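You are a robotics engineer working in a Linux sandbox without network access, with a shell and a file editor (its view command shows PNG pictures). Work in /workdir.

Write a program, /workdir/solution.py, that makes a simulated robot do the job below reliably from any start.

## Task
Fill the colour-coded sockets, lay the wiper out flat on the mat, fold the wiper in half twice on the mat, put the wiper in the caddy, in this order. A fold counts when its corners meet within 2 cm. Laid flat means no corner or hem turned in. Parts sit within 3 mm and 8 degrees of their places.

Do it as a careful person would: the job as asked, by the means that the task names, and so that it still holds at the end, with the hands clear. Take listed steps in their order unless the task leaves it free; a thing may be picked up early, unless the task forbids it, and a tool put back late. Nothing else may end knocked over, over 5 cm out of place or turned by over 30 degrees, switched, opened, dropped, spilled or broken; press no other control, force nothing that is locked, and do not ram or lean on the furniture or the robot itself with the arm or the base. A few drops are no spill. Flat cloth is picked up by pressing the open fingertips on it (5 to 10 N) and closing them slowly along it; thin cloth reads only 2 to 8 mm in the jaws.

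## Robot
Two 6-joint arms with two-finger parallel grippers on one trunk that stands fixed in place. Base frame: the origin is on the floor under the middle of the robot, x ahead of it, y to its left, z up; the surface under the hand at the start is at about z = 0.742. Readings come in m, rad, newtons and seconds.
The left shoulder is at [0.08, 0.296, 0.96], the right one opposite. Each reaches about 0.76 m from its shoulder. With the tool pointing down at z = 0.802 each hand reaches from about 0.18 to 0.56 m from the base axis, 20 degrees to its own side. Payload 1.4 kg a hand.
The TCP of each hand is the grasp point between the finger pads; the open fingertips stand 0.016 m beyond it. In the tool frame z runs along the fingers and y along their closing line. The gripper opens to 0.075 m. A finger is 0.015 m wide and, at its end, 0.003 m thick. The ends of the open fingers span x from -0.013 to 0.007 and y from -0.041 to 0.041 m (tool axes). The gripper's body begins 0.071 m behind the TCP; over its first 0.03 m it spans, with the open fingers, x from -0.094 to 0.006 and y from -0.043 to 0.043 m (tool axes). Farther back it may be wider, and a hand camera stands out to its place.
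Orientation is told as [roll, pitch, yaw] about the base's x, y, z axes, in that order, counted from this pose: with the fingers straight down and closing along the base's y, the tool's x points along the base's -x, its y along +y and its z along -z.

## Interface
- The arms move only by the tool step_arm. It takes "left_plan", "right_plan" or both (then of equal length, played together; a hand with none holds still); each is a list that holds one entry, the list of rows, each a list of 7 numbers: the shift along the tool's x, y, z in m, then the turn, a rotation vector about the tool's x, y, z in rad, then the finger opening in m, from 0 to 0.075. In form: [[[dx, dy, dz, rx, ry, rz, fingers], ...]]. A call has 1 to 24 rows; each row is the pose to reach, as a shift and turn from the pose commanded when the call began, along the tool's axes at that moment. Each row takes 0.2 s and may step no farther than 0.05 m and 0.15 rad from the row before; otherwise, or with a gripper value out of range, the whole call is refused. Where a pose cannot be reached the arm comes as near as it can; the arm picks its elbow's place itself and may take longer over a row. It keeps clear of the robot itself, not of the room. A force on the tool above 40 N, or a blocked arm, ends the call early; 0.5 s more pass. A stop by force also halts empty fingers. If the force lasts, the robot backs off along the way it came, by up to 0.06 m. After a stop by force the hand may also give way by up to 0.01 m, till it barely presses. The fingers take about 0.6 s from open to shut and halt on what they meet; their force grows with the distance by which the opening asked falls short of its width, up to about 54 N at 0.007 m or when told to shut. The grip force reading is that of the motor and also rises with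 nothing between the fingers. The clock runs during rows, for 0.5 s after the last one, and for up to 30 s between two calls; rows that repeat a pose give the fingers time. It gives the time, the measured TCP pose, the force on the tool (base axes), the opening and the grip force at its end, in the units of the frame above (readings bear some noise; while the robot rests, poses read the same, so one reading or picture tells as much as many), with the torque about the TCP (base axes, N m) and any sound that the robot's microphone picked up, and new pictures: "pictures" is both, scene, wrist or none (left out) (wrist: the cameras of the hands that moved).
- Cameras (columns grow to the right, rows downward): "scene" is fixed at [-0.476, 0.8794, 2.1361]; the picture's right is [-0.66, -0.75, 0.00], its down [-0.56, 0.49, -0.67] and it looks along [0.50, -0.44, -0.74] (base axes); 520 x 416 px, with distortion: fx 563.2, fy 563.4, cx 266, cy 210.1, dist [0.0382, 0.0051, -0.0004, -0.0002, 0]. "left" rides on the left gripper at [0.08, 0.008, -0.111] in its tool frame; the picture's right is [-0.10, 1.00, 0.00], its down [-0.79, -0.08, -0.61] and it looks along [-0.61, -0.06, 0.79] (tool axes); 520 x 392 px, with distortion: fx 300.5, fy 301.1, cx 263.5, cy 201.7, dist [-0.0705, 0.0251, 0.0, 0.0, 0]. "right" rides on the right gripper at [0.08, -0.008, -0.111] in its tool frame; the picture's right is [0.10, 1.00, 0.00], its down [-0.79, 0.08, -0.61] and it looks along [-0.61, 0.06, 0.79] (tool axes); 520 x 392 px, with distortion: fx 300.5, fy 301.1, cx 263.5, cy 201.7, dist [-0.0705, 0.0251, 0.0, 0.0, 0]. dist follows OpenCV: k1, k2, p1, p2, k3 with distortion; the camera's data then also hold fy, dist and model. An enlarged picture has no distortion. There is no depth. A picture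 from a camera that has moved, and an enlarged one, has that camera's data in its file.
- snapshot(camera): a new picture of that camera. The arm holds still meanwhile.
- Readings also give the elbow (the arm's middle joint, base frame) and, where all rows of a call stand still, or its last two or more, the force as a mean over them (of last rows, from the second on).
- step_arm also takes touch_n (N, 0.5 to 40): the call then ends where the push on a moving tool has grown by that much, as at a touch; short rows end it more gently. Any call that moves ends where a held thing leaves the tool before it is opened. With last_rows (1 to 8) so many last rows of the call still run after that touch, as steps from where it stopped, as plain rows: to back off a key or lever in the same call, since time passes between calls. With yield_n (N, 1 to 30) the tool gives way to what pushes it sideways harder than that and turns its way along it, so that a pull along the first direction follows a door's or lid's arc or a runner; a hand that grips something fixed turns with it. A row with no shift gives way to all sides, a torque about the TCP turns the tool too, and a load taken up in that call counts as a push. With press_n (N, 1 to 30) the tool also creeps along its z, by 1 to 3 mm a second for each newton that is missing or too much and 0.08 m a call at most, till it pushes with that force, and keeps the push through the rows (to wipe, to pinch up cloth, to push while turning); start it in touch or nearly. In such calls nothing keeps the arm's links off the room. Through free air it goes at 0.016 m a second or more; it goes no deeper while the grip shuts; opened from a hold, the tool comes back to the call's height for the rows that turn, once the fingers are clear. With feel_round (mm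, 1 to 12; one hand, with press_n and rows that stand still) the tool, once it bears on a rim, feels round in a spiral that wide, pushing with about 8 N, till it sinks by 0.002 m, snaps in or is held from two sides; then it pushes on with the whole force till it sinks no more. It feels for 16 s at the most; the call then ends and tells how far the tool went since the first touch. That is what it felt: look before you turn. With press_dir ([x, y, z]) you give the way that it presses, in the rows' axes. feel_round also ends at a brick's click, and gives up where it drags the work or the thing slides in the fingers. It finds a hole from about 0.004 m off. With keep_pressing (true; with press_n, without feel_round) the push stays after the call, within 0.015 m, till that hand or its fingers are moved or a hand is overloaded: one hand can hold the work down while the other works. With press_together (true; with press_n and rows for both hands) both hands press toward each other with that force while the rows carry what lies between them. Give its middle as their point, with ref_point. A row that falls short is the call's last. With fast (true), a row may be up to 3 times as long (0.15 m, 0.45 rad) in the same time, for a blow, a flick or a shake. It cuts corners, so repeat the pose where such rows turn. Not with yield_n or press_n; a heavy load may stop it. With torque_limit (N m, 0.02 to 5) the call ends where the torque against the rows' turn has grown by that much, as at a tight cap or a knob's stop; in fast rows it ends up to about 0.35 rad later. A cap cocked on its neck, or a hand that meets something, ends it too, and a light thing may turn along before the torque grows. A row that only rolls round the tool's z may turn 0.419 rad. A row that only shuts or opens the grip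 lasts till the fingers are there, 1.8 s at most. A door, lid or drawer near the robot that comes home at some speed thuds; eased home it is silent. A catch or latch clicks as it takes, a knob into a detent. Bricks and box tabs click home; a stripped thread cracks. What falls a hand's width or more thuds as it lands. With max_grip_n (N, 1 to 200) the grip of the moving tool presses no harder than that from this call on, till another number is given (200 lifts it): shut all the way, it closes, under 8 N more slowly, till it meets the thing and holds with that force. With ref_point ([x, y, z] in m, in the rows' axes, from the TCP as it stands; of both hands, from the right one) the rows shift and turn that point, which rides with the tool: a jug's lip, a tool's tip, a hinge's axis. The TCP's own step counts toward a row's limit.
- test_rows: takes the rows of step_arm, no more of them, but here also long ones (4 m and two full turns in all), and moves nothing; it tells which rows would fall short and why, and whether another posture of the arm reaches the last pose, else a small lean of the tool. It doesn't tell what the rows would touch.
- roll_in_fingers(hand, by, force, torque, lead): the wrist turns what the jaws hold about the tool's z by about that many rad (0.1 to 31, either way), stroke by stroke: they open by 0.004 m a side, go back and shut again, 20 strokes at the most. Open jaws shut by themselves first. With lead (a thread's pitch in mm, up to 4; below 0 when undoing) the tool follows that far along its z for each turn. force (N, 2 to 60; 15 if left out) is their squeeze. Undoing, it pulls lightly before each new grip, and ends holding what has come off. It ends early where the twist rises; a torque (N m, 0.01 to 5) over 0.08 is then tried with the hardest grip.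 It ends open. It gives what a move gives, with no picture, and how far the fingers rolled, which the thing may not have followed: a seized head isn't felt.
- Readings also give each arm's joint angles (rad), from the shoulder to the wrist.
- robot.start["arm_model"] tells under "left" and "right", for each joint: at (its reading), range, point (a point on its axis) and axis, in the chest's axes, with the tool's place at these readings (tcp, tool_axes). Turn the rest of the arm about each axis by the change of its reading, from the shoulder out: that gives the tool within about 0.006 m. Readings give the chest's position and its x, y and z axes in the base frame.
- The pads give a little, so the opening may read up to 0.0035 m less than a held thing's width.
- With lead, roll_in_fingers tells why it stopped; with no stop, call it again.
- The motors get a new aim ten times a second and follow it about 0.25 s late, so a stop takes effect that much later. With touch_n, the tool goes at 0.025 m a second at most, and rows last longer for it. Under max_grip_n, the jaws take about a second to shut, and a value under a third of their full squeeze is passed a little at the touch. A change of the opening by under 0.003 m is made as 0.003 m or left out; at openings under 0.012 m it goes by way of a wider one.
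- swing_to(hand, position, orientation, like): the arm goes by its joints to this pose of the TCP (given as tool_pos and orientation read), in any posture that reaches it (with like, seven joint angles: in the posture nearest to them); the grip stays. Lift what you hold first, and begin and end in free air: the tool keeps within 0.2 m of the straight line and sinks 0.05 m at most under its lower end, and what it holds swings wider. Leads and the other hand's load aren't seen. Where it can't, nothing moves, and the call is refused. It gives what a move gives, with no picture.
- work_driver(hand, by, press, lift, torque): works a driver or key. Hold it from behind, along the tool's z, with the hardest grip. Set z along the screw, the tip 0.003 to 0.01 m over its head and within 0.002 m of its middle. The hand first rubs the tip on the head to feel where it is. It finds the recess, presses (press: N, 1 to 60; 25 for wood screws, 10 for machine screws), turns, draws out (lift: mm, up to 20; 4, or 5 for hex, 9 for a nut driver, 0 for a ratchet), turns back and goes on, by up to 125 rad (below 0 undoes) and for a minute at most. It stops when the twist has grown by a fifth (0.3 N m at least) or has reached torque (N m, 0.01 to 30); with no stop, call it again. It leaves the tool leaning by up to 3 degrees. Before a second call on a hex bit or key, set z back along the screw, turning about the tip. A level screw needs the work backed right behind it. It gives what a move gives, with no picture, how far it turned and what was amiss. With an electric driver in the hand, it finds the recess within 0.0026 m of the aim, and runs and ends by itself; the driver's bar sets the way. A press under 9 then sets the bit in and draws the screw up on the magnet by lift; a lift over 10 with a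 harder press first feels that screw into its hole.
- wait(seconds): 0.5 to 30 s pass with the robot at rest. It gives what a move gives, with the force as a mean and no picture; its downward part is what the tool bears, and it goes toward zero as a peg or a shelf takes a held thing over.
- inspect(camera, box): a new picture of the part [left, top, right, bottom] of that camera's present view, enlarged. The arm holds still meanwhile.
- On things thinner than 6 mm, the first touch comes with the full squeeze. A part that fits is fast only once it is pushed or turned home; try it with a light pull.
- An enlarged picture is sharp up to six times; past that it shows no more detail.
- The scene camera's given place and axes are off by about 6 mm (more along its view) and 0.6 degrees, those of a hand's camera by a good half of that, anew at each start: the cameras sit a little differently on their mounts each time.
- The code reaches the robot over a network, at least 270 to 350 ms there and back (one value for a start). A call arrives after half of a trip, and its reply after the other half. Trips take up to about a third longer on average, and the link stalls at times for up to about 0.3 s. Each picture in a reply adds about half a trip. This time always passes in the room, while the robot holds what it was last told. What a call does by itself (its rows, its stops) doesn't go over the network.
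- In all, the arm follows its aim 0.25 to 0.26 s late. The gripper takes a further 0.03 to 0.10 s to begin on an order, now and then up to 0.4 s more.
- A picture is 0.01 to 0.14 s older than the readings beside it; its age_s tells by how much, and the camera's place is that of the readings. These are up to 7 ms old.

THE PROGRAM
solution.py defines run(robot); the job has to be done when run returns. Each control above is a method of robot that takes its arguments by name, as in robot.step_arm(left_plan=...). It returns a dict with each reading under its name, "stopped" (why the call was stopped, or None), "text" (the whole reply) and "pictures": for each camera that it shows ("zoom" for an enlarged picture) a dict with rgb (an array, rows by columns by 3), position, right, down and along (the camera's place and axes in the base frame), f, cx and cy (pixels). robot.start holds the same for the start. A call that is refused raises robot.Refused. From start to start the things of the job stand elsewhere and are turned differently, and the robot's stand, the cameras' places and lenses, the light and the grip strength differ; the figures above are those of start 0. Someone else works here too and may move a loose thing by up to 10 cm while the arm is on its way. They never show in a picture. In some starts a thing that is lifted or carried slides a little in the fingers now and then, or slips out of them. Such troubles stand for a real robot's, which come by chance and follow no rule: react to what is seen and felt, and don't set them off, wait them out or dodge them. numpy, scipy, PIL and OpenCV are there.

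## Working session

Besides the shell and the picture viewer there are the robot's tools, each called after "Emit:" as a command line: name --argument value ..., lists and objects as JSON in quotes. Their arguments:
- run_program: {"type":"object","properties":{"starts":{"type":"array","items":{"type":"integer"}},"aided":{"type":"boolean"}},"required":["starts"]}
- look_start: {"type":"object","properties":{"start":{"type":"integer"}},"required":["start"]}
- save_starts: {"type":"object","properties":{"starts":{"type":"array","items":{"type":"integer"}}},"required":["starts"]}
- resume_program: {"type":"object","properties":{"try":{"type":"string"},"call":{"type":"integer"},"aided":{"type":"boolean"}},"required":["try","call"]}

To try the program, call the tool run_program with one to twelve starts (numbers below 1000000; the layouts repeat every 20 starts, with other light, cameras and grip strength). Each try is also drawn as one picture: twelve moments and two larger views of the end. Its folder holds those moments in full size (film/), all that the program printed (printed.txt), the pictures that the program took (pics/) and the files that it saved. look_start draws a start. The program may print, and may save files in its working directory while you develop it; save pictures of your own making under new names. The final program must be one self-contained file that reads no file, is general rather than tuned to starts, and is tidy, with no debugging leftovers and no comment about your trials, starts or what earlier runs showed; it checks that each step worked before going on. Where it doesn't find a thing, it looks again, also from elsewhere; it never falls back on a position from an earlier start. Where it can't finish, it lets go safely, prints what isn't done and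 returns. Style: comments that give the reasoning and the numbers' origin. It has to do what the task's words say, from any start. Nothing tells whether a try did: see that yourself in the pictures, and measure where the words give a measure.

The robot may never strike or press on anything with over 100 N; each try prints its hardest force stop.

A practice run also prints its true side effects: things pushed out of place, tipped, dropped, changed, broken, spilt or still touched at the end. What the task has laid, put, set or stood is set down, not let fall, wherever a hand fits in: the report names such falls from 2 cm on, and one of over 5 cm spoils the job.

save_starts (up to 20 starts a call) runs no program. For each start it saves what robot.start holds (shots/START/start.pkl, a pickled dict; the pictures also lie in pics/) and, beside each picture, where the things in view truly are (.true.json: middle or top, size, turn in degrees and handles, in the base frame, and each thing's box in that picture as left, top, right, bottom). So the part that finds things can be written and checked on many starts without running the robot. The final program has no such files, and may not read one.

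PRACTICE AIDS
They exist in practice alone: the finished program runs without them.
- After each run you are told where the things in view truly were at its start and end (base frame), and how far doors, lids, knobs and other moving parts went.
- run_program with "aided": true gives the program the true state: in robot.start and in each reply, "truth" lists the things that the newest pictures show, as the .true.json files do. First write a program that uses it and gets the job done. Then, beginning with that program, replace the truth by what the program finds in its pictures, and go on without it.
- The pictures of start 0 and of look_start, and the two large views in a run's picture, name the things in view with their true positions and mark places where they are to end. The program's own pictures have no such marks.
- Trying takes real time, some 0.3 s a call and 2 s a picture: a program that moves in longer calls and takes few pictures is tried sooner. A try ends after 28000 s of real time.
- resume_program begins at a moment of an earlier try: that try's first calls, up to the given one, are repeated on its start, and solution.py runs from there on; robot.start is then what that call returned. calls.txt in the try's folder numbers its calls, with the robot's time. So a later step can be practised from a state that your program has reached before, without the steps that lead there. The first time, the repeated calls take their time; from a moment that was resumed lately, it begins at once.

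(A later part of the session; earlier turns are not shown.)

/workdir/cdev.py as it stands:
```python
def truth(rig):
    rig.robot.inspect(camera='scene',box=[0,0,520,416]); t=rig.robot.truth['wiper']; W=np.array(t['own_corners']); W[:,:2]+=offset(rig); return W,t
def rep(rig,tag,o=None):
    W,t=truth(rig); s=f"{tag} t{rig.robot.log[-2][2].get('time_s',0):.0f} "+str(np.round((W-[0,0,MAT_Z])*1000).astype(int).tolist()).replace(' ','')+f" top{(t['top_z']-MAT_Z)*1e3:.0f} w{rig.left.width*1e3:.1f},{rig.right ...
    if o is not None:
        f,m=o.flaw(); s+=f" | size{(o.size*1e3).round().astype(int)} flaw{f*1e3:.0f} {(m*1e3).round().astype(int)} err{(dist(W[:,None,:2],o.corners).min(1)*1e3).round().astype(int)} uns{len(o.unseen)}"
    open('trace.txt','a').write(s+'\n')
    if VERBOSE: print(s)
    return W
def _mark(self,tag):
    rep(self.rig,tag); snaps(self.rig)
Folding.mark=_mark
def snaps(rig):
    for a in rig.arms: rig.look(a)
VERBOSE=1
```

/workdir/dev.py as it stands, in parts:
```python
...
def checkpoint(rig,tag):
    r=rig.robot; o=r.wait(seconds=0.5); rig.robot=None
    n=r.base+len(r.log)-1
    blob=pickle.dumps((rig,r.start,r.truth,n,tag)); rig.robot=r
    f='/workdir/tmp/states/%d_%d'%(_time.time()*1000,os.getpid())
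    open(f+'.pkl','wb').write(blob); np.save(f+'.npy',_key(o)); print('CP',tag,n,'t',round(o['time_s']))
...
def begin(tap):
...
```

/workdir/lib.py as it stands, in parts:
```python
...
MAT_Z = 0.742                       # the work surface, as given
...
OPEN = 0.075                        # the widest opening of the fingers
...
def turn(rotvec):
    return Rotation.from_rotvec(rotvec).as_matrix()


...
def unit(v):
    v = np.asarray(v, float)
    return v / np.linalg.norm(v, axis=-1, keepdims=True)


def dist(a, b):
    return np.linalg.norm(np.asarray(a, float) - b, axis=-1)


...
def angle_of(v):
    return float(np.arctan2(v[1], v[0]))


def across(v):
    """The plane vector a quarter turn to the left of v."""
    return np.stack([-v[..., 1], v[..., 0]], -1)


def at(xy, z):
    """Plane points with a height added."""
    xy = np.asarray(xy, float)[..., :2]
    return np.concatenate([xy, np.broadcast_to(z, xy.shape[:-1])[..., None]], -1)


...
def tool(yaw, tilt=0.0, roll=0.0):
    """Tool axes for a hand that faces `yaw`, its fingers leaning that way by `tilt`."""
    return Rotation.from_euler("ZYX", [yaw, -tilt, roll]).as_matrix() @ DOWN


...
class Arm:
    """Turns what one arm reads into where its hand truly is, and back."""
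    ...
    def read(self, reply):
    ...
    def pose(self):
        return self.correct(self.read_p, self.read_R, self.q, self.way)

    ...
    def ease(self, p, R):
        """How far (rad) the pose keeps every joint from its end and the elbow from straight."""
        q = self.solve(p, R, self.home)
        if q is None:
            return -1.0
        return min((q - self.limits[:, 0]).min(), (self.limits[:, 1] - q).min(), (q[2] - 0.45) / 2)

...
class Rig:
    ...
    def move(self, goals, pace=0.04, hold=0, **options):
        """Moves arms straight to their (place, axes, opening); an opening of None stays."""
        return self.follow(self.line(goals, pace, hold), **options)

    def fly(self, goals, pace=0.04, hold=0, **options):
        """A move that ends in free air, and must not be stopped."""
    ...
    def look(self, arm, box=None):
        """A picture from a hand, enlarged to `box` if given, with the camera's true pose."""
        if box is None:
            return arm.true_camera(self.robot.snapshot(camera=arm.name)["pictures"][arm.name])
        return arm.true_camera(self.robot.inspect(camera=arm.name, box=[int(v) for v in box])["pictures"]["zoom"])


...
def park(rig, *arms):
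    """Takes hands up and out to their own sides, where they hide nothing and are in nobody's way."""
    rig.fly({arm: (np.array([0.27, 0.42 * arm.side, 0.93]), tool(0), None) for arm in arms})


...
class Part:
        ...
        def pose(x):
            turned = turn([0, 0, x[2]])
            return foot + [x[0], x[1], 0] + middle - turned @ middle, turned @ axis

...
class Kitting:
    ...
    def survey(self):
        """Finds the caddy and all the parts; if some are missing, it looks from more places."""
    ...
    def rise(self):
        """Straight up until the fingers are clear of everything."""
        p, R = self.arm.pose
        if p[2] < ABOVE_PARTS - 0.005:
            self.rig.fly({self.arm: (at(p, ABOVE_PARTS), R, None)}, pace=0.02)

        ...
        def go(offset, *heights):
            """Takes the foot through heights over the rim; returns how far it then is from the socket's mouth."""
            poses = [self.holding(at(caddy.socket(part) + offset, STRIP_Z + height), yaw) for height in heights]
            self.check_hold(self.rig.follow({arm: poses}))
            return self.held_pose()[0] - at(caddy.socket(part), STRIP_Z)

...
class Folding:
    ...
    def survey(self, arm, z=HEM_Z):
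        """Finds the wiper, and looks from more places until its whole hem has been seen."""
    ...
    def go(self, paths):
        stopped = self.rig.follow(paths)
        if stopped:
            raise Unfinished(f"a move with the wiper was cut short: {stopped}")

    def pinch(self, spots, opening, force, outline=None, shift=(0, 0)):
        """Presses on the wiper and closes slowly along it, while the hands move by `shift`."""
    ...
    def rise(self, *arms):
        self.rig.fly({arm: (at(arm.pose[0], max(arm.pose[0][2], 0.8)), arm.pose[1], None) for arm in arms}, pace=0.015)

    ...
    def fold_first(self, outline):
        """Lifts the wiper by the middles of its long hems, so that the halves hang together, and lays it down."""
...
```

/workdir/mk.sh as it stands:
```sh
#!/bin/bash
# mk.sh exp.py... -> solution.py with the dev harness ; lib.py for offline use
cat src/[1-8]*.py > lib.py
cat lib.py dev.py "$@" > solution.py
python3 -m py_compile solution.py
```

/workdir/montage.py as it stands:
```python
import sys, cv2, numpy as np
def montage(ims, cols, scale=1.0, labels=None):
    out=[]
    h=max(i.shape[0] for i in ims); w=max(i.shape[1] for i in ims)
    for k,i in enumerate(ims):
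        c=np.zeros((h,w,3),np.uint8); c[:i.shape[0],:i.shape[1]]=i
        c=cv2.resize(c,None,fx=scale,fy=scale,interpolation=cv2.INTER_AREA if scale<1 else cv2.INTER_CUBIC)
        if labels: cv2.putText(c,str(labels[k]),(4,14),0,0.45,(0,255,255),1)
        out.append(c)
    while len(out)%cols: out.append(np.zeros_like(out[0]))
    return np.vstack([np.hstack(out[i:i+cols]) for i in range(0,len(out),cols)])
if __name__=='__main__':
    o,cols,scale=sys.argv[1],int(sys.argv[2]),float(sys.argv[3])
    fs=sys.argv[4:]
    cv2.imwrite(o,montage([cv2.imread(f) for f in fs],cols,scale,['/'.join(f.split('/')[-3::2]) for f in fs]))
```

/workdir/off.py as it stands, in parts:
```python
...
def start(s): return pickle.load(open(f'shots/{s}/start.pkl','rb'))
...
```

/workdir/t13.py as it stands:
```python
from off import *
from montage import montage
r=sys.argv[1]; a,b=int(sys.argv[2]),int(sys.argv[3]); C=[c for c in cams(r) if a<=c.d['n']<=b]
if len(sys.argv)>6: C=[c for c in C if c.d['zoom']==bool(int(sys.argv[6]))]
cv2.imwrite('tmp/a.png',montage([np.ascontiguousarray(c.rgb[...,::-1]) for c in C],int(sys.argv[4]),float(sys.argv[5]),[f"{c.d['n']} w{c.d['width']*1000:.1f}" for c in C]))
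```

Emit:
resume_program --try "061_start0" --call 212 --aided true

```text
start 0: the program ran to its end; ended at 395 s after 57 calls; force stops 0; side effects: none; picture: runs/064_start0/film.png
truly, at the start (base frame, m): oil dropper middle [0.234, 0.334, 0.782], turned 131.0 degrees; tip brush middle [0.233, 0.413, 0.776], turned 118.0 degrees; green gauge middle [0.215, 0.179, 0.773], turned -56.0 degrees; red gauge middle [0.249, 0.243, 0.773], turned -59.0 degrees; wax stick middle [0.323, 0.478, 0.771], turned -139.0 degrees; wiper middle [0.451, -0.362, 0.742], its own corners [[0.273, -0.248, 0.744], [0.298, -0.513, 0.742], [0.635, -0.481, 0.741], [0.603, -0.205, 0.743]], 99% lying open; mat top [0.42, -0.07, 0.742], turned -90.0 degrees; caddy top [0.488, 0.275, 0.744], turned -90.0 degrees; caddy middle [0.46, 0.275, 0.752], turned -90.0 degrees
truly, at the end (base frame, m): oil dropper middle [0.327, 0.355, 0.786], turned 143.0 degrees; tip brush middle [0.328, 0.314, 0.78], turned 130.0 degrees; green gauge middle [0.328, 0.275, 0.776], turned -78.0 degrees; red gauge middle [0.328, 0.235, 0.776], turned -79.0 degrees; wax stick middle [0.328, 0.194, 0.774], turned -127.0 degrees; wiper middle [0.337, -0.024, 0.749], its own corners [[0.282, 0.06, 0.743], [0.286, -0.022, 0.769], [0.278, -0.016, 0.767], [0.285, 0.066, 0.743]], 24% lying open; mat top [0.42, -0.07, 0.742], turned -90.0 degrees; caddy top [0.488, 0.275, 0.744], turned -90.0 degrees; caddy middle [0.46, 0.275, 0.752], turned -90.0 degrees
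rolled t342 [[291,55,1],[559,0,1],[562,-1,2],[294,62,1]] top25 w3.6,3.8
sep 87 82 -0.8 0.5
sep 95 90 -0.7 0.8
sep 103 91 -0.5 1.2
sep 111 92 -3.2 2.1
taut t348 [[289,55,1],[554,2,1],[556,0,6],[292,62,1]] top29 w3.6,3.8
arc t354 [[289,55,1],[368,-21,84],[363,-21,86],[292,62,1]] top100 w3.4,3.8
down t359 [[289,55,1],[305,-16,22],[300,-14,25],[292,62,1]] top40 w3.1,3.8
tips [array([314.,   8., 769.]), array([308., -71., 767.])]
CP down 241 t 361
L0.02stopped in row 5 (left hand): the held t t364 [[288,54,1],[294,-30,24],[287,-25,21],[291,60,1]] top36 w0.0,3.8
L0.04 t366 [[288,54,1],[294,-30,24],[287,-25,21],[291,60,1]] top36 w0.0,3.8
L0.06 t369 [[288,54,1],[294,-30,24],[287,-25,21],[291,60,1]] top36 w0.0,3.8
L0.08 t372 [[288,54,1],[294,-30,24],[287,-25,21],[291,60,1]] top36 w0.0,3.8
Ropen t378 [[288,54,1],[292,-28,27],[284,-22,25],[291,60,1]] top33 w19.9,19.7
packet t0 [[288,54,1],[292,-28,27],[284,-22,25],[291,60,1]] top34 w19.9,74.6 | size[167 129] flaw12 [6 6 4 5] err[ 2 81 78  5] uns0
fold2 92
CP packet 269 t 395
```

```bash
cd /workdir && python3 t13.py last 238 999 3 0.8
```

```text
(no output)
```

View /workdir/tmp/a.png

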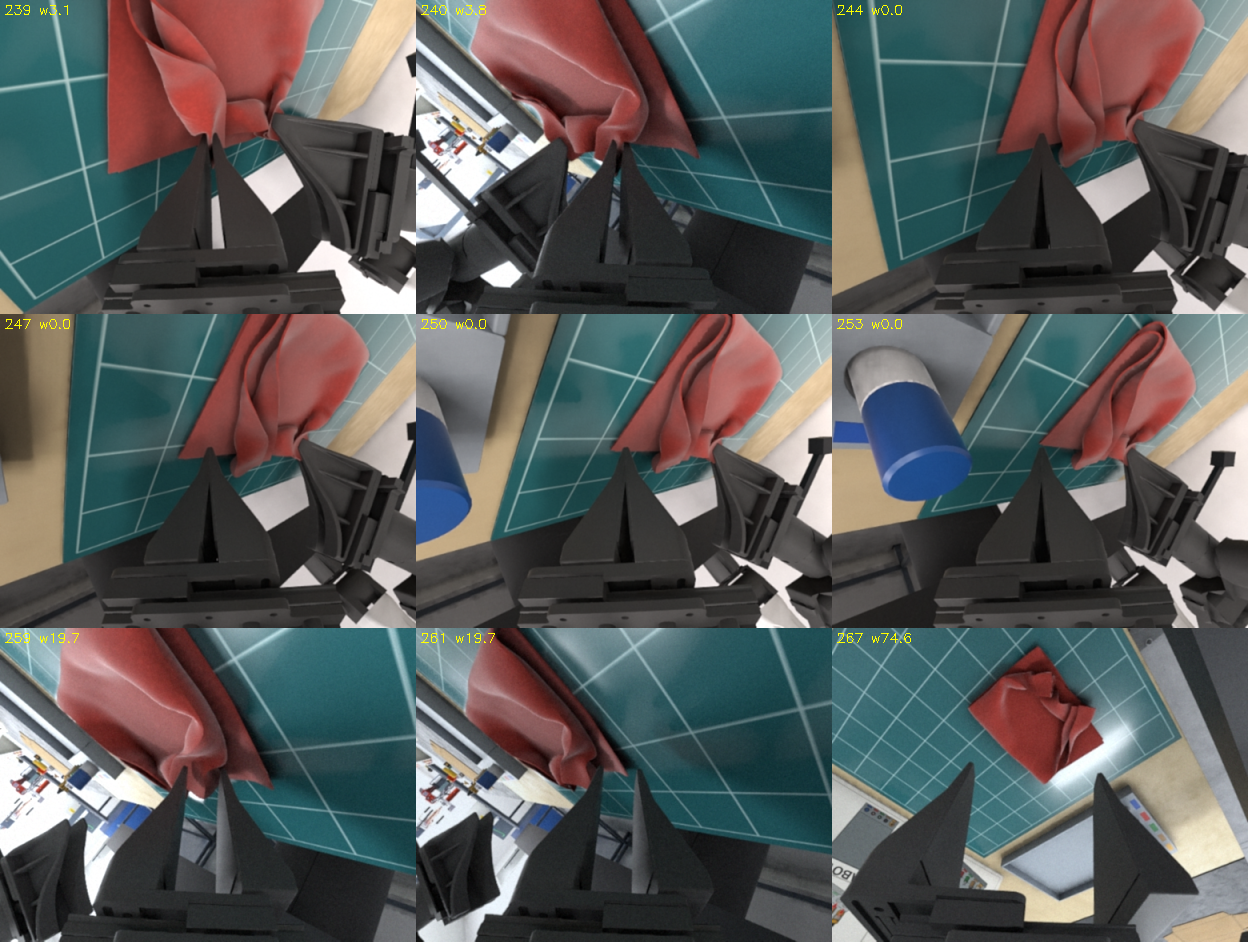

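```bash
cd /workdir && cat > e25.py <<'EOF'
def side_view(rig,c):
    l=rig.left; rig.look(l)
def fold2(rig,F,o,P):
    r,l=rig.right,rig.left; a=r
    nl,nr,fr,fl=o.corners; src=(nr+fr)/2+P['off']*o.ahead; dst=(nl+fl)/2+P['off']*o.ahead; d=unit(dst-src); yaw=angle_of(-across(d)); g=P['g']
    # left hand watches from the open side
    pw=at(o.centre+[0.0,0.2],0.86); rig.fly({l:(pw,tool(-1.57,0.6),OPEN)})
    xy=src+(g/2+P['edge'])*d; sh=P['shift']*g/2*d; S=xy+sh; E=dst-(P['used'])*d
    F.pinch({a:(xy,tool(yaw,P['tilt']))},g,P['F'],None,sh); rep(rig,'pinched'); snaps(rig)
    path=[]
    for t in np.linspace(0,1,25)[1:]:
        k=(1-np.cos(np.pi*t))/2; h=MAT_Z+0.006+(P['low']-0.006)*k+P['peak']*np.sin(np.pi*t)
        path.append((at(S+k*(E-S),h),tool(yaw,P['tilt'],np.interp(k,[0,1],[0,P['roll']])),0))
    for i in (0,8,16):
        F.go({a:path[i:i+8]}); rep(rig,f'arc{i+8}'); snaps(rig)
    rig.d=dict(end=path[-1],d=d,yaw=yaw)
def release(rig,F,o,P):
    r,l=rig.right,rig.left; a=r; D=rig.d; p,R,_=D['end']; d=D['d']
    rig.move({a:(p,R,P['open'])},hold=3); rep(rig,'open'); snaps(rig)
    rig.fly({a:(p+at(P['back']*d,P['up']),R,None)},pace=0.008); rep(rig,'back'); snaps(rig)
    F.rise(a); park(rig,l); F.place=o.centre+0.07*d
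    o=F.survey(r); W=rep(rig,'packet',o); print('fold2',round(dist(W[:,None],W).max()*1e3)); return o
def experiment(tap):
    rig=begin(tap); F,o=rig.fold,rig.o; tag=rig.tag
    P=dict(g=0.045,edge=0.007,shift=1,F=8,tilt=0.1,off=0.0,used=0.045,low=0.016,peak=0.075,roll=-0.6,open=0.03,back=0.05,up=0.02)
    if tag=='flat':
        F.fold_first(o); o=rig.o=F.survey(rig.right); rep(rig,'strip',o); checkpoint(rig,'strip0'); tag='strip0'
    if tag=='strip0': fold2(rig,F,o,P); checkpoint(rig,'down')
    rig.o=release(rig,F,o,P); checkpoint(rig,'packet')
EOF
./mk.sh cdev.py e25.py; python3 -c "
from lib import *
print(tool(0,0,-0.6)[:,2])"
```

```text
[ 0.         -0.56464247 -0.82533561]
```

Emit:
resume_program --try "058_start0" --call 164 --aided true

```text
start 0: the program ran to its end; ended at 290 s after 35 calls; force stops 0; side effects: shift cloth is still touched; picture: runs/065_start0/film.png
truly, at the start (base frame, m): oil dropper middle [0.234, 0.334, 0.782], turned 131.0 degrees; tip brush middle [0.233, 0.413, 0.776], turned 118.0 degrees; green gauge middle [0.215, 0.179, 0.773], turned -56.0 degrees; red gauge middle [0.249, 0.243, 0.773], turned -59.0 degrees; wax stick middle [0.323, 0.478, 0.771], turned -139.0 degrees; wiper middle [0.451, -0.362, 0.742], its own corners [[0.273, -0.248, 0.744], [0.298, -0.513, 0.742], [0.635, -0.481, 0.741], [0.603, -0.205, 0.743]], 99% lying open; mat top [0.42, -0.07, 0.742], turned -90.0 degrees; caddy top [0.488, 0.275, 0.744], turned -90.0 degrees; caddy middle [0.46, 0.275, 0.752], turned -90.0 degrees
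truly, at the end (base frame, m): oil dropper middle [0.327, 0.355, 0.786], turned 143.0 degrees; tip brush middle [0.328, 0.314, 0.78], turned 130.0 degrees; green gauge middle [0.328, 0.275, 0.776], turned -78.0 degrees; red gauge middle [0.328, 0.235, 0.776], turned -79.0 degrees; wax stick middle [0.328, 0.194, 0.774], turned -127.0 degrees; wiper middle [0.338, -0.069, 0.772], its own corners [[0.403, 0.03, 0.743], [0.418, -0.089, 0.806], [0.422, -0.092, 0.818], [0.411, 0.019, 0.744]], 27% lying open; mat top [0.42, -0.07, 0.742], turned -90.0 degrees; caddy top [0.488, 0.275, 0.744], turned -90.0 degrees; caddy middle [0.46, 0.275, 0.752], turned -90.0 degrees; leaflet middle [0.769, 0.01, 0.873], turned -90.0 degrees
strip t0 [[414,38,1],[436,-237,1],[438,-238,3],[421,39,2]] top10 w39.8,74.9 | size[168 275] flaw4 [4 4 3 4] err[7 1 1 3] uns0
CP strip0 186 t 269
pinched t282 [[409,24,1],[418,-239,3],[422,-236,7],[417,13,2]] top28 w74.9,5.0
arc8 t286 [[409,24,1],[425,-169,58],[426,-172,66],[417,13,2]] top98 w74.9,5.0
Traceback (most recent call last):
  File "solution.py", line 1841, in experiment
    if tag=='strip0': fold2(rig,F,o,P); checkpoint(rig,'down')
                      ~~~~~^^^^^^^^^^^
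  File "solution.py", line 1828, in fold2
    F.go({a:path[i:i+8]}); rep(rig,f'arc{i+8}'); snaps(rig)
    ~~~~^^^^^^^^^^^^^^^^^
  File "solution.py", line 1556, in go
    raise Unfinished(f"a move with the wiper was cut short: {stopped}")
<run_path>.Unfinished: a move with the wiper was cut short: a row fell short
```

```bash
cd /workdir && python3 t13.py last 185 999 4 0.7
```

```text
(no output)
```

View /workdir/tmp/a.png

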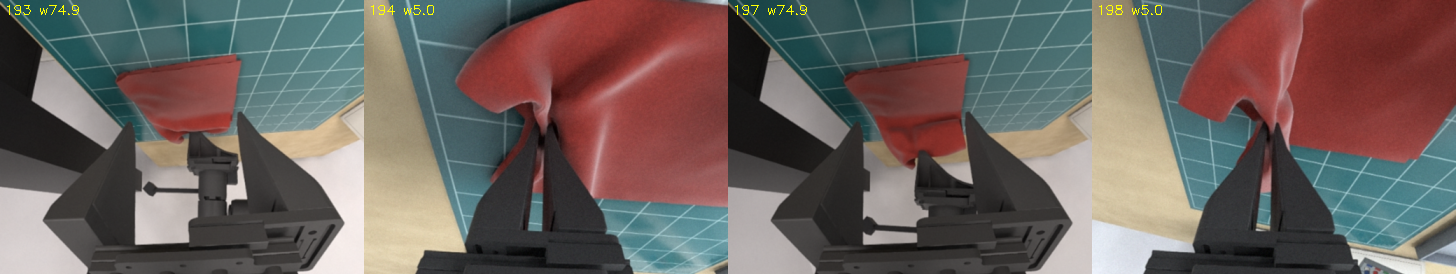

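```bash
cd /workdir && sed -i 's/pw=at(o.centre+\[0.0,0.2\],0.86); rig.fly({l:(pw,tool(-1.57,0.6),OPEN)})/pw=at(o.centre+[0.05,0.4],0.88); rig.fly({l:(pw,tool(-1.57,0.7),OPEN)})/; s/^def snaps.*//' e25.py && cat >> e25.py <<'EOF'
def snaps(rig):
    rig.look(rig.left,[170,10,350,145]); rig.look(rig.right)
EOF
./mk.sh cdev.py e25.py
```

```text
(no output)
```

Emit:
resume_program --try "065_start0" --call 186 --aided true

```text
start 0: the program ran to its end; ended at 292 s after 16 calls; force stops 0; side effects: shift cloth is still touched; picture: runs/066_start0/film.png
truly, at the start (base frame, m): oil dropper middle [0.234, 0.334, 0.782], turned 131.0 degrees; tip brush middle [0.233, 0.413, 0.776], turned 118.0 degrees; green gauge middle [0.215, 0.179, 0.773], turned -56.0 degrees; red gauge middle [0.249, 0.243, 0.773], turned -59.0 degrees; wax stick middle [0.323, 0.478, 0.771], turned -139.0 degrees; wiper middle [0.451, -0.362, 0.742], its own corners [[0.273, -0.248, 0.744], [0.298, -0.513, 0.742], [0.635, -0.481, 0.741], [0.603, -0.205, 0.743]], 99% lying open; mat top [0.42, -0.07, 0.742], turned -90.0 degrees; caddy top [0.488, 0.275, 0.744], turned -90.0 degrees; caddy middle [0.46, 0.275, 0.752], turned -90.0 degrees
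truly, at the end (base frame, m): oil dropper middle [0.327, 0.355, 0.786], turned 143.0 degrees; tip brush middle [0.328, 0.314, 0.78], turned 130.0 degrees; green gauge middle [0.328, 0.275, 0.776], turned -78.0 degrees; red gauge middle [0.328, 0.235, 0.776], turned -79.0 degrees; wax stick middle [0.328, 0.194, 0.774], turned -127.0 degrees; wiper middle [0.337, -0.057, 0.769], its own corners [[0.404, 0.03, 0.743], [0.416, -0.065, 0.802], [0.419, -0.064, 0.811], [0.412, 0.02, 0.744]], 25% lying open; caddy top [0.488, 0.275, 0.744], turned -90.0 degrees; caddy middle [0.46, 0.275, 0.752], turned -90.0 degrees; leaflet middle [0.769, 0.01, 0.873], turned -90.0 degrees
pinched t283 [[410,24,1],[416,-237,6],[420,-236,8],[418,14,2]] top27 w74.9,5.0
arc8 t287 [[410,24,1],[414,-184,61],[425,-176,70],[418,14,2]] top88 w74.9,5.0
arc16 t291 [[410,24,1],[422,-71,60],[425,-70,69],[418,14,2]] top101 w74.9,4.8
Traceback (most recent call last):
  File "solution.py", line 1828, in fold2
    F.go({a:path[i:i+8]}); rep(rig,f'arc{i+8}'); snaps(rig)
    ~~~~^^^^^^^^^^^^^^^^^
  File "solution.py", line 1554, in go
    stopped = self.rig.follow(paths)
  File "solution.py", line 502, in follow
    raise Unfinished(f"the {arm.name} hand can't reach {np.round(p, 3)}")
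<run_path>.Unfinished: the right hand can't reach [ 0.34  -0.025  0.795]
```

```bash
cd /workdir && python3 t13.py last 185 999 4 0.7
```

```text
(no output)
```

View /workdir/tmp/a.png

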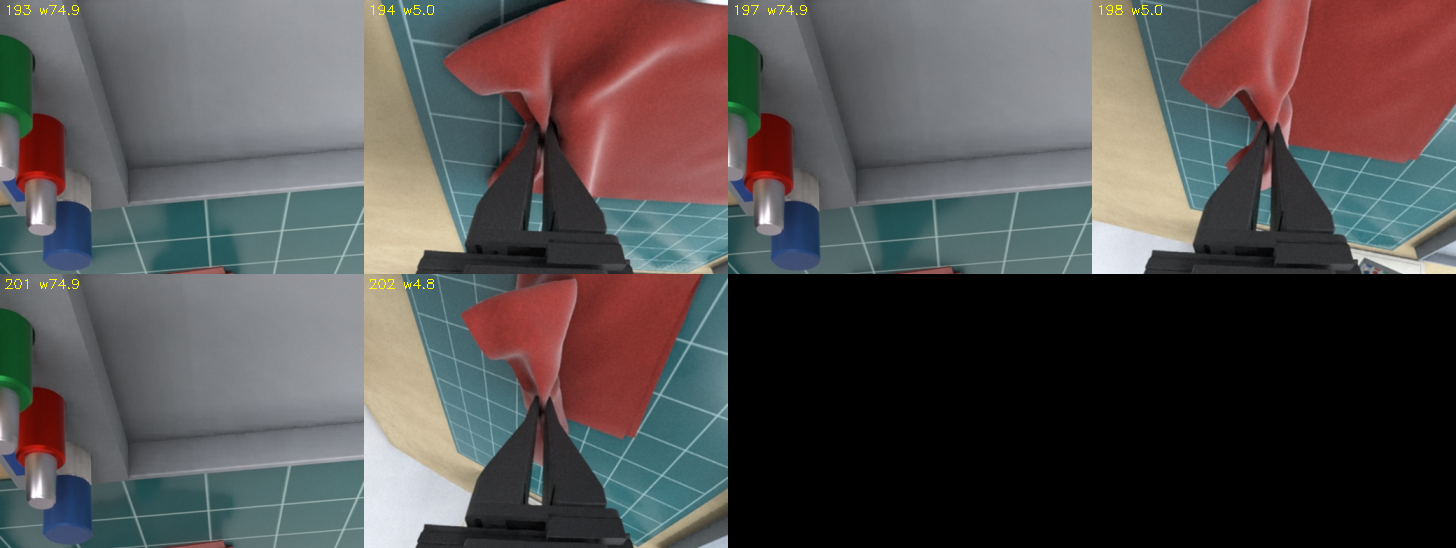

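```bash
cd /workdir && cat k4.py | head -20; cat > k5.py <<'EOF'
from lib import *
import pickle
st=pickle.load(open('shots/0/start.pkl','rb')); L=Arm(st,'left')
def ax(tilt,lean): return turn([0,-lean,0])@tool(-np.pi/2,tilt)
for tilt in (0.3,0.45,0.6,0.75,0.9):
    print('tilt',tilt,'max x at y', {y:max([x for x in np.arange(0.4,0.7,0.005) if L.ease(np.array([x,y,0.745]),ax(tilt,0))>0.02 and L.ease(np.array([x,y,0.78]),ax(tilt,0))>0.0],default=0).round(3) for y in (-0.03,0,0.03,0.06,0.09)})
for lean in (0,0.3,0.6,0.9):
    print('lean',lean,'min x',{y:min([x for x in np.arange(0.2,0.5,0.01) if L.ease(np.array([x,y,0.76]),ax(0.45,lean))>0.02],default=np.float64(0)).round(3) for y in (-0.03,0,0.03,0.06,0.09)})
EOF
python3 k5.py | sed 's/np.float64//g'; python3 - <<'EOF'
import json,glob
for i in range(20):
    t=json.load(open(glob.glob(f'/workdir/shots/{i}/pics/*scene.true.json')[0])); t=t if isinstance(t,list) else t.get('things',t)
    print(i,[x['top'][:2] for x in t if x['name']=='mat' and 'top' in x],end='; ')
EOF
```

```text
from off import *
st=start(0); L=Arm(st,'left')
for tilt in (0.35,0.5):
  for x in (.46,.48,.5,.53,.55):
    print(tilt,x,[[next((round(float(p),2) for p in np.arange(0,0.8,0.1) if L.ease(np.array([x,y,z]),turn([0,-p,0])@tool(-np.pi/2,tilt))>0.025),None) for z in (.745,.80,.92)] for y in (-.026,0,.024,.074)])
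tilt 0.3 max x at y {-0.03: (0.495), 0: (0.515), 0.03: (0.53), 0.06: (0.545), 0.09: (0.555)}
tilt 0.45 max x at y {-0.03: (0.52), 0: (0.535), 0.03: (0.55), 0.06: (0.56), 0.09: (0.57)}
tilt 0.6 max x at y {-0.03: (0.54), 0: (0.555), 0.03: (0.565), 0.06: (0.575), 0.09: (0.58)}
tilt 0.75 max x at y {-0.03: (0.56), 0: (0.57), 0.03: (0.58), 0.06: (0.585), 0.09: (0.59)}
tilt 0.9 max x at y {-0.03: (0.58), 0: (0.585), 0.03: (0.59), 0.06: (0.595), 0.09: (0.595)}
lean 0 min x {-0.03: (0.2), 0: (0.2), 0.03: (0.2), 0.06: (0.2), 0.09: (0.2)}
lean 0.3 min x {-0.03: (0.2), 0: (0.2), 0.03: (0.2), 0.06: (0.2), 0.09: (0.2)}
lean 0.6 min x {-0.03: (0.2), 0: (0.2), 0.03: (0.2), 0.06: (0.2), 0.09: (0.2)}
lean 0.9 min x {-0.03: (0.2), 0: (0.2), 0.03: (0.2), 0.06: (0.2), 0.09: (0.2)}
0 [[0.42, -0.07]]; 1 [[0.52, -0.12]]; 2 [[0.52, -0.02]]; 3 [[0.52, -0.12]]; 4 [[0.52, -0.12]]; 5 [[0.52, -0.12]]; 6 [[0.42, -0.12]]; 7 [[0.47, -0.12]]; 8 [[0.52, -0.12]]; 9 [[0.47, -0.12]]; 10 [[0.52, -0.12]]; 11 [[0.47, -0.07]]; 12 [[0.47, -0.07]]; 13 [[0.42, -0.12]]; 14 [[0.47, -0.02]]; 15 [[0.47, -0.07]]; 16 [[0.52, -0.07]]; 17 [[0.47, -0.07]]; 18 [[0.57, -0.02]]; 19 [[0.42, -0.07]]; 
```

```bash
cd /workdir && cat > e26.py <<'EOF'
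def axes(ahead,a,tilt,lean): return turn(-lean*at(across(ahead),0))@tool(angle_of(-a.side*across(ahead)),tilt)
def fold2(rig,F,o,P):
    r,l=rig.right,rig.left; g=P['g']
    ahead=-o.left; near_left, near_right, far_right, far_left = np.roll(o.corners, 1, 0); n=across(ahead)
    xy={l:far_left-P['il']*n-(g/2+P['edge'])*ahead,r:far_right+P['ir']*n-(g/2+P['edge'])*ahead}; sh=-P['shift']*g/2*ahead
    S={a:xy[a]+sh for a in xy}; E={l:near_left-P['il']*n+P['used']*ahead,r:near_right+P['ir']*n+P['used']*ahead}
    F.pinch({a:(xy[a],axes(ahead,a,P['tilt'],0)) for a in xy},g,P['F'],None,sh); rep(rig,'pinched'); snaps(rig)
    path={a:[] for a in xy}
    for t in np.linspace(0,1,25)[1:]:
        k=(1-np.cos(np.pi*t))/2; h=MAT_Z+0.006+(P['low']-0.006)*k+P['peak']*np.sin(np.pi*t)
        for a in xy: path[a].append((at(S[a]+k*(E[a]-S[a]),h),axes(ahead,a,P['tilt'],k*P['lean']),0))
    for i in (0,12):
        F.go({a:p[i:i+12] for a,p in path.items()}); rep(rig,f'arc{i+12}'); snaps(rig)
    print('tips',[(a.pose[0]*1e3).round() for a in rig.arms])
    rig.d=dict(end={a.name:p[-1] for a,p in path.items()},ahead=ahead)
def release(rig,F,o,P):
    r,l=rig.right,rig.left; D=rig.d; ahead=D['ahead']; end={a:D['end'][a.name] for a in rig.arms}
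    rig.move({a:(p,R,P['open']) for a,(p,R,_) in end.items()},hold=3); rep(rig,'open'); snaps(rig)
    rig.fly({a:(p+at(-P['back']*ahead,P['up']),R,None) for a,(p,R,_) in end.items()},pace=0.008); rep(rig,'back'); snaps(rig)
    rig.fly({a:(at(p[:2]+a.side*0.03*across(ahead),0.87),axes(ahead,a,0.3,0),None) for a,(p,R,_) in end.items()}); park(rig,l); F.place=o.centre-0.07*ahead
    o=F.survey(r); W=rep(rig,'packet',o); print('fold2',round(dist(W[:,None],W).max()*1e3)); return o
def experiment(tap):
    rig=begin(tap); F,o=rig.fold,rig.o; tag=rig.tag
    P=dict(g=0.045,edge=0.007,shift=1,F=8,tilt=0.45,il=0.02,ir=0.022,used=0.045,low=0.016,peak=0.075,lean=0.5,open=0.03,back=0.03,up=0.03)
    if tag=='strip': fold2(rig,F,o,P); checkpoint(rig,'down')
    rig.o=release(rig,F,o,P); checkpoint(rig,'packet')
EOF
./mk.sh cdev.py e26.py
```

```text
(no output)
```

Emit:
resume_program --try "061_start0" --call 212 --aided true

```text
start 0: the program ran to its end; ended at 352 s after 30 calls; force stops 0; side effects: none; picture: runs/067_start0/film.png
truly, at the start (base frame, m): oil dropper middle [0.234, 0.334, 0.782], turned 131.0 degrees; tip brush middle [0.233, 0.413, 0.776], turned 118.0 degrees; green gauge middle [0.215, 0.179, 0.773], turned -56.0 degrees; red gauge middle [0.249, 0.243, 0.773], turned -59.0 degrees; wax stick middle [0.323, 0.478, 0.771], turned -139.0 degrees; wiper middle [0.451, -0.362, 0.742], its own corners [[0.273, -0.248, 0.744], [0.298, -0.513, 0.742], [0.635, -0.481, 0.741], [0.603, -0.205, 0.743]], 99% lying open; mat top [0.42, -0.07, 0.742], turned -90.0 degrees; caddy top [0.488, 0.275, 0.744], turned -90.0 degrees; caddy middle [0.46, 0.275, 0.752], turned -90.0 degrees
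truly, at the end (base frame, m): oil dropper middle [0.327, 0.355, 0.786], turned 143.0 degrees; tip brush middle [0.328, 0.314, 0.78], turned 130.0 degrees; green gauge middle [0.328, 0.275, 0.776], turned -78.0 degrees; red gauge middle [0.328, 0.235, 0.776], turned -79.0 degrees; wax stick middle [0.328, 0.194, 0.774], turned -127.0 degrees; wiper middle [0.34, -0.03, 0.747], its own corners [[0.287, 0.041, 0.743], [0.323, 0.056, 0.757], [0.305, 0.061, 0.769], [0.288, 0.047, 0.744]], 24% lying open; mat top [0.42, -0.07, 0.742], turned -90.0 degrees; caddy top [0.488, 0.275, 0.744], turned -90.0 degrees; caddy middle [0.46, 0.275, 0.752], turned -90.0 degrees
pinched t323 [[293,35,1],[528,47,1],[530,49,2],[294,40,2]] top24 w5.5,4.3
arc12 t328 [[293,35,1],[424,49,65],[431,51,74],[294,40,2]] top97 w5.3,4.3
arc24 t332 [[293,35,1],[345,47,6],[347,50,14],[294,40,3]] top33 w5.3,4.3
tips [array([329.,  34., 761.]), array([321., -87., 761.])]
CP down 228 t 335
open t337 [[293,35,1],[339,48,14],[339,51,23],[294,41,2]] top35 w30.2,30.2
back t340 [[293,35,1],[329,50,15],[311,55,27],[294,41,2]] top27 w30.2,30.2
packet t0 [[293,35,1],[329,50,15],[311,55,27],[294,41,2]] top27 w30.2,74.6 | size[178 125] flaw15 [20  4  2  4] err[21 32 14 15] uns0
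fold2 41
CP packet 242 t 352
```

```bash
cd /workdir && python3 t13.py last 213 999 4 0.7
```

```text
(no output)
```

View /workdir/tmp/a.png

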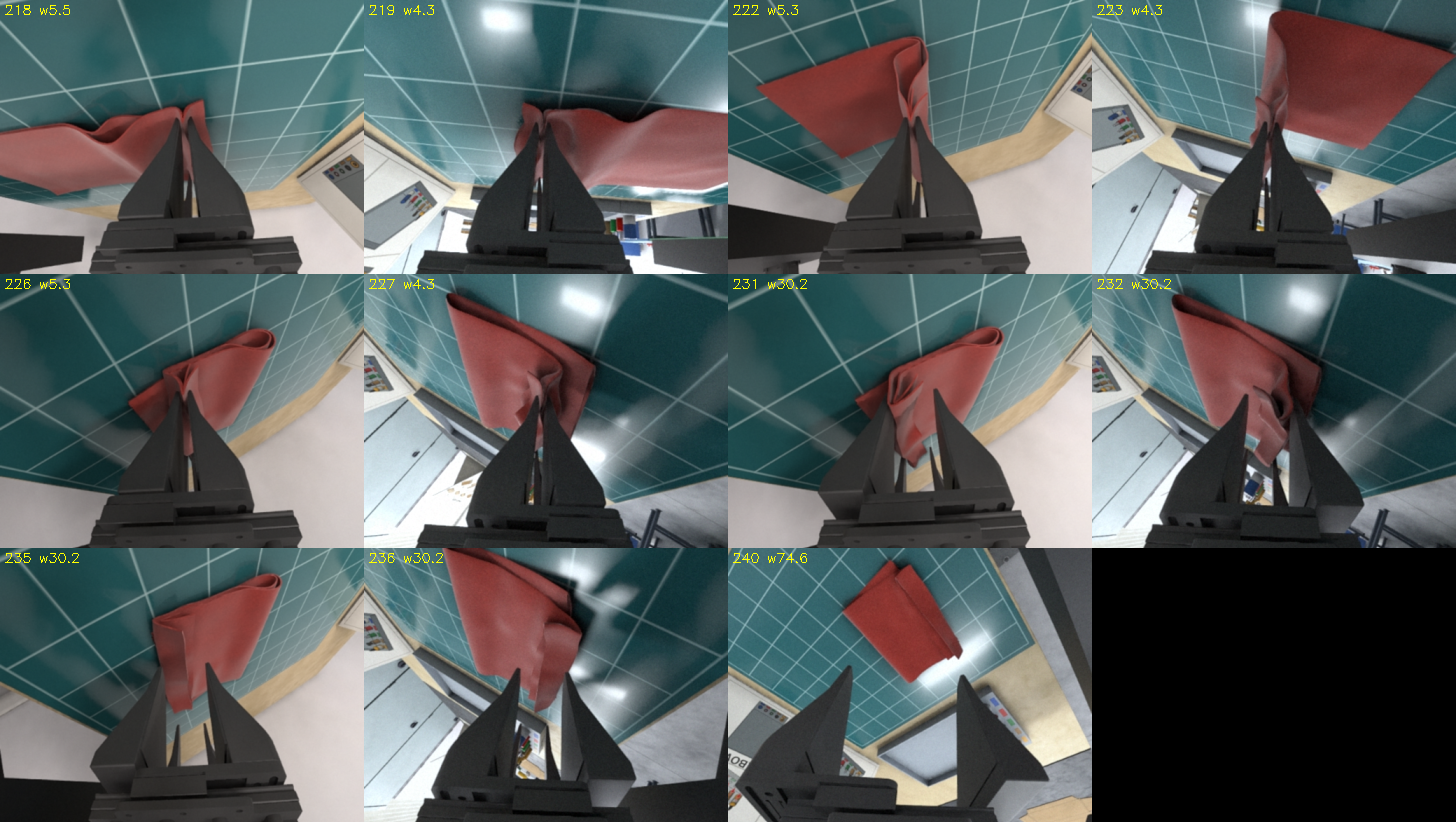

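```bash
cd /workdir && python3 - <<'EOF'
s=open('e26.py').read()
a=s.index("    rig.move({a:(p,R,P['open'])"); b=s.index("    rig.fly({a:(at(p[:2]+a.side*0.03")
s=s[:a]+'''    def go(back,h,lean,gap,**k): rig.fly({a:(at(p[:2]-back*ahead,MAT_Z+h),axes(ahead,a,P['tilt'],lean),gap) for a,(p,R,_) in end.items()},**k)
    for i,row in enumerate(P['rel']):
        go(*row,pace=0.006,hold=1); rep(rig,f'r{i} z{(l.pose[0][2]-MAT_Z)*1e3:.0f},{(r.pose[0][2]-MAT_Z)*1e3:.0f}'); snaps(rig)
    go(P['rel'][-1][0],0.05,0,None)
'''+s[b:]
s=s.replace("    if tag=='strip'","    P['rel']=[(0,0.012,0,0.03),(0.03,0.01,0,0.03),(0.07,0.01,0,0.03)]\n    if tag=='strip'")
open('e26.py','w').write(s)
EOF
./mk.sh cdev.py e26.py
```

```text
(no output)
```

Emit:
resume_program --try "067_start0" --call 228 --aided true

```text
start 0: the program ran to its end; ended at 361 s after 21 calls; force stops 0; side effects: none; picture: runs/068_start0/film.png
truly, at the start (base frame, m): oil dropper middle [0.234, 0.334, 0.782], turned 131.0 degrees; tip brush middle [0.233, 0.413, 0.776], turned 118.0 degrees; green gauge middle [0.215, 0.179, 0.773], turned -56.0 degrees; red gauge middle [0.249, 0.243, 0.773], turned -59.0 degrees; wax stick middle [0.323, 0.478, 0.771], turned -139.0 degrees; wiper middle [0.451, -0.362, 0.742], its own corners [[0.273, -0.248, 0.744], [0.298, -0.513, 0.742], [0.635, -0.481, 0.741], [0.603, -0.205, 0.743]], 99% lying open; mat top [0.42, -0.07, 0.742], turned -90.0 degrees; caddy top [0.488, 0.275, 0.744], turned -90.0 degrees; caddy middle [0.46, 0.275, 0.752], turned -90.0 degrees
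truly, at the end (base frame, m): oil dropper middle [0.327, 0.355, 0.786], turned 143.0 degrees; tip brush middle [0.328, 0.314, 0.78], turned 130.0 degrees; green gauge middle [0.328, 0.275, 0.776], turned -78.0 degrees; red gauge middle [0.328, 0.235, 0.776], turned -79.0 degrees; wax stick middle [0.328, 0.194, 0.774], turned -127.0 degrees; wiper middle [0.33, -0.03, 0.746], its own corners [[0.285, 0.043, 0.743], [0.27, 0.062, 0.761], [0.264, 0.069, 0.743], [0.287, 0.048, 0.743]], 29% lying open; caddy top [0.488, 0.275, 0.744], turned -90.0 degrees; caddy middle [0.46, 0.275, 0.752], turned -90.0 degrees
r0 z13,13 t339 [[293,35,1],[338,49,10],[338,52,17],[294,41,2]] top37 w30.2,30.2
r1 z9,9 t342 [[292,36,1],[313,49,6],[307,56,28],[293,42,2]] top29 w30.2,30.2
r2 z8,8 t346 [[291,37,1],[270,57,9],[270,63,1],[293,42,1]] top22 w30.2,30.2
packet t0 [[291,37,1],[276,56,19],[270,63,1],[293,42,1]] top22 w30.2,74.6 | size[173 152] flaw11 [8 8 3 2] err[30  7  6 29] uns0
fold2 33
CP packet 249 t 361
```

```bash
cd /workdir && python3 t13.py last 213 999 4 0.7
```

```text
(no output)
```

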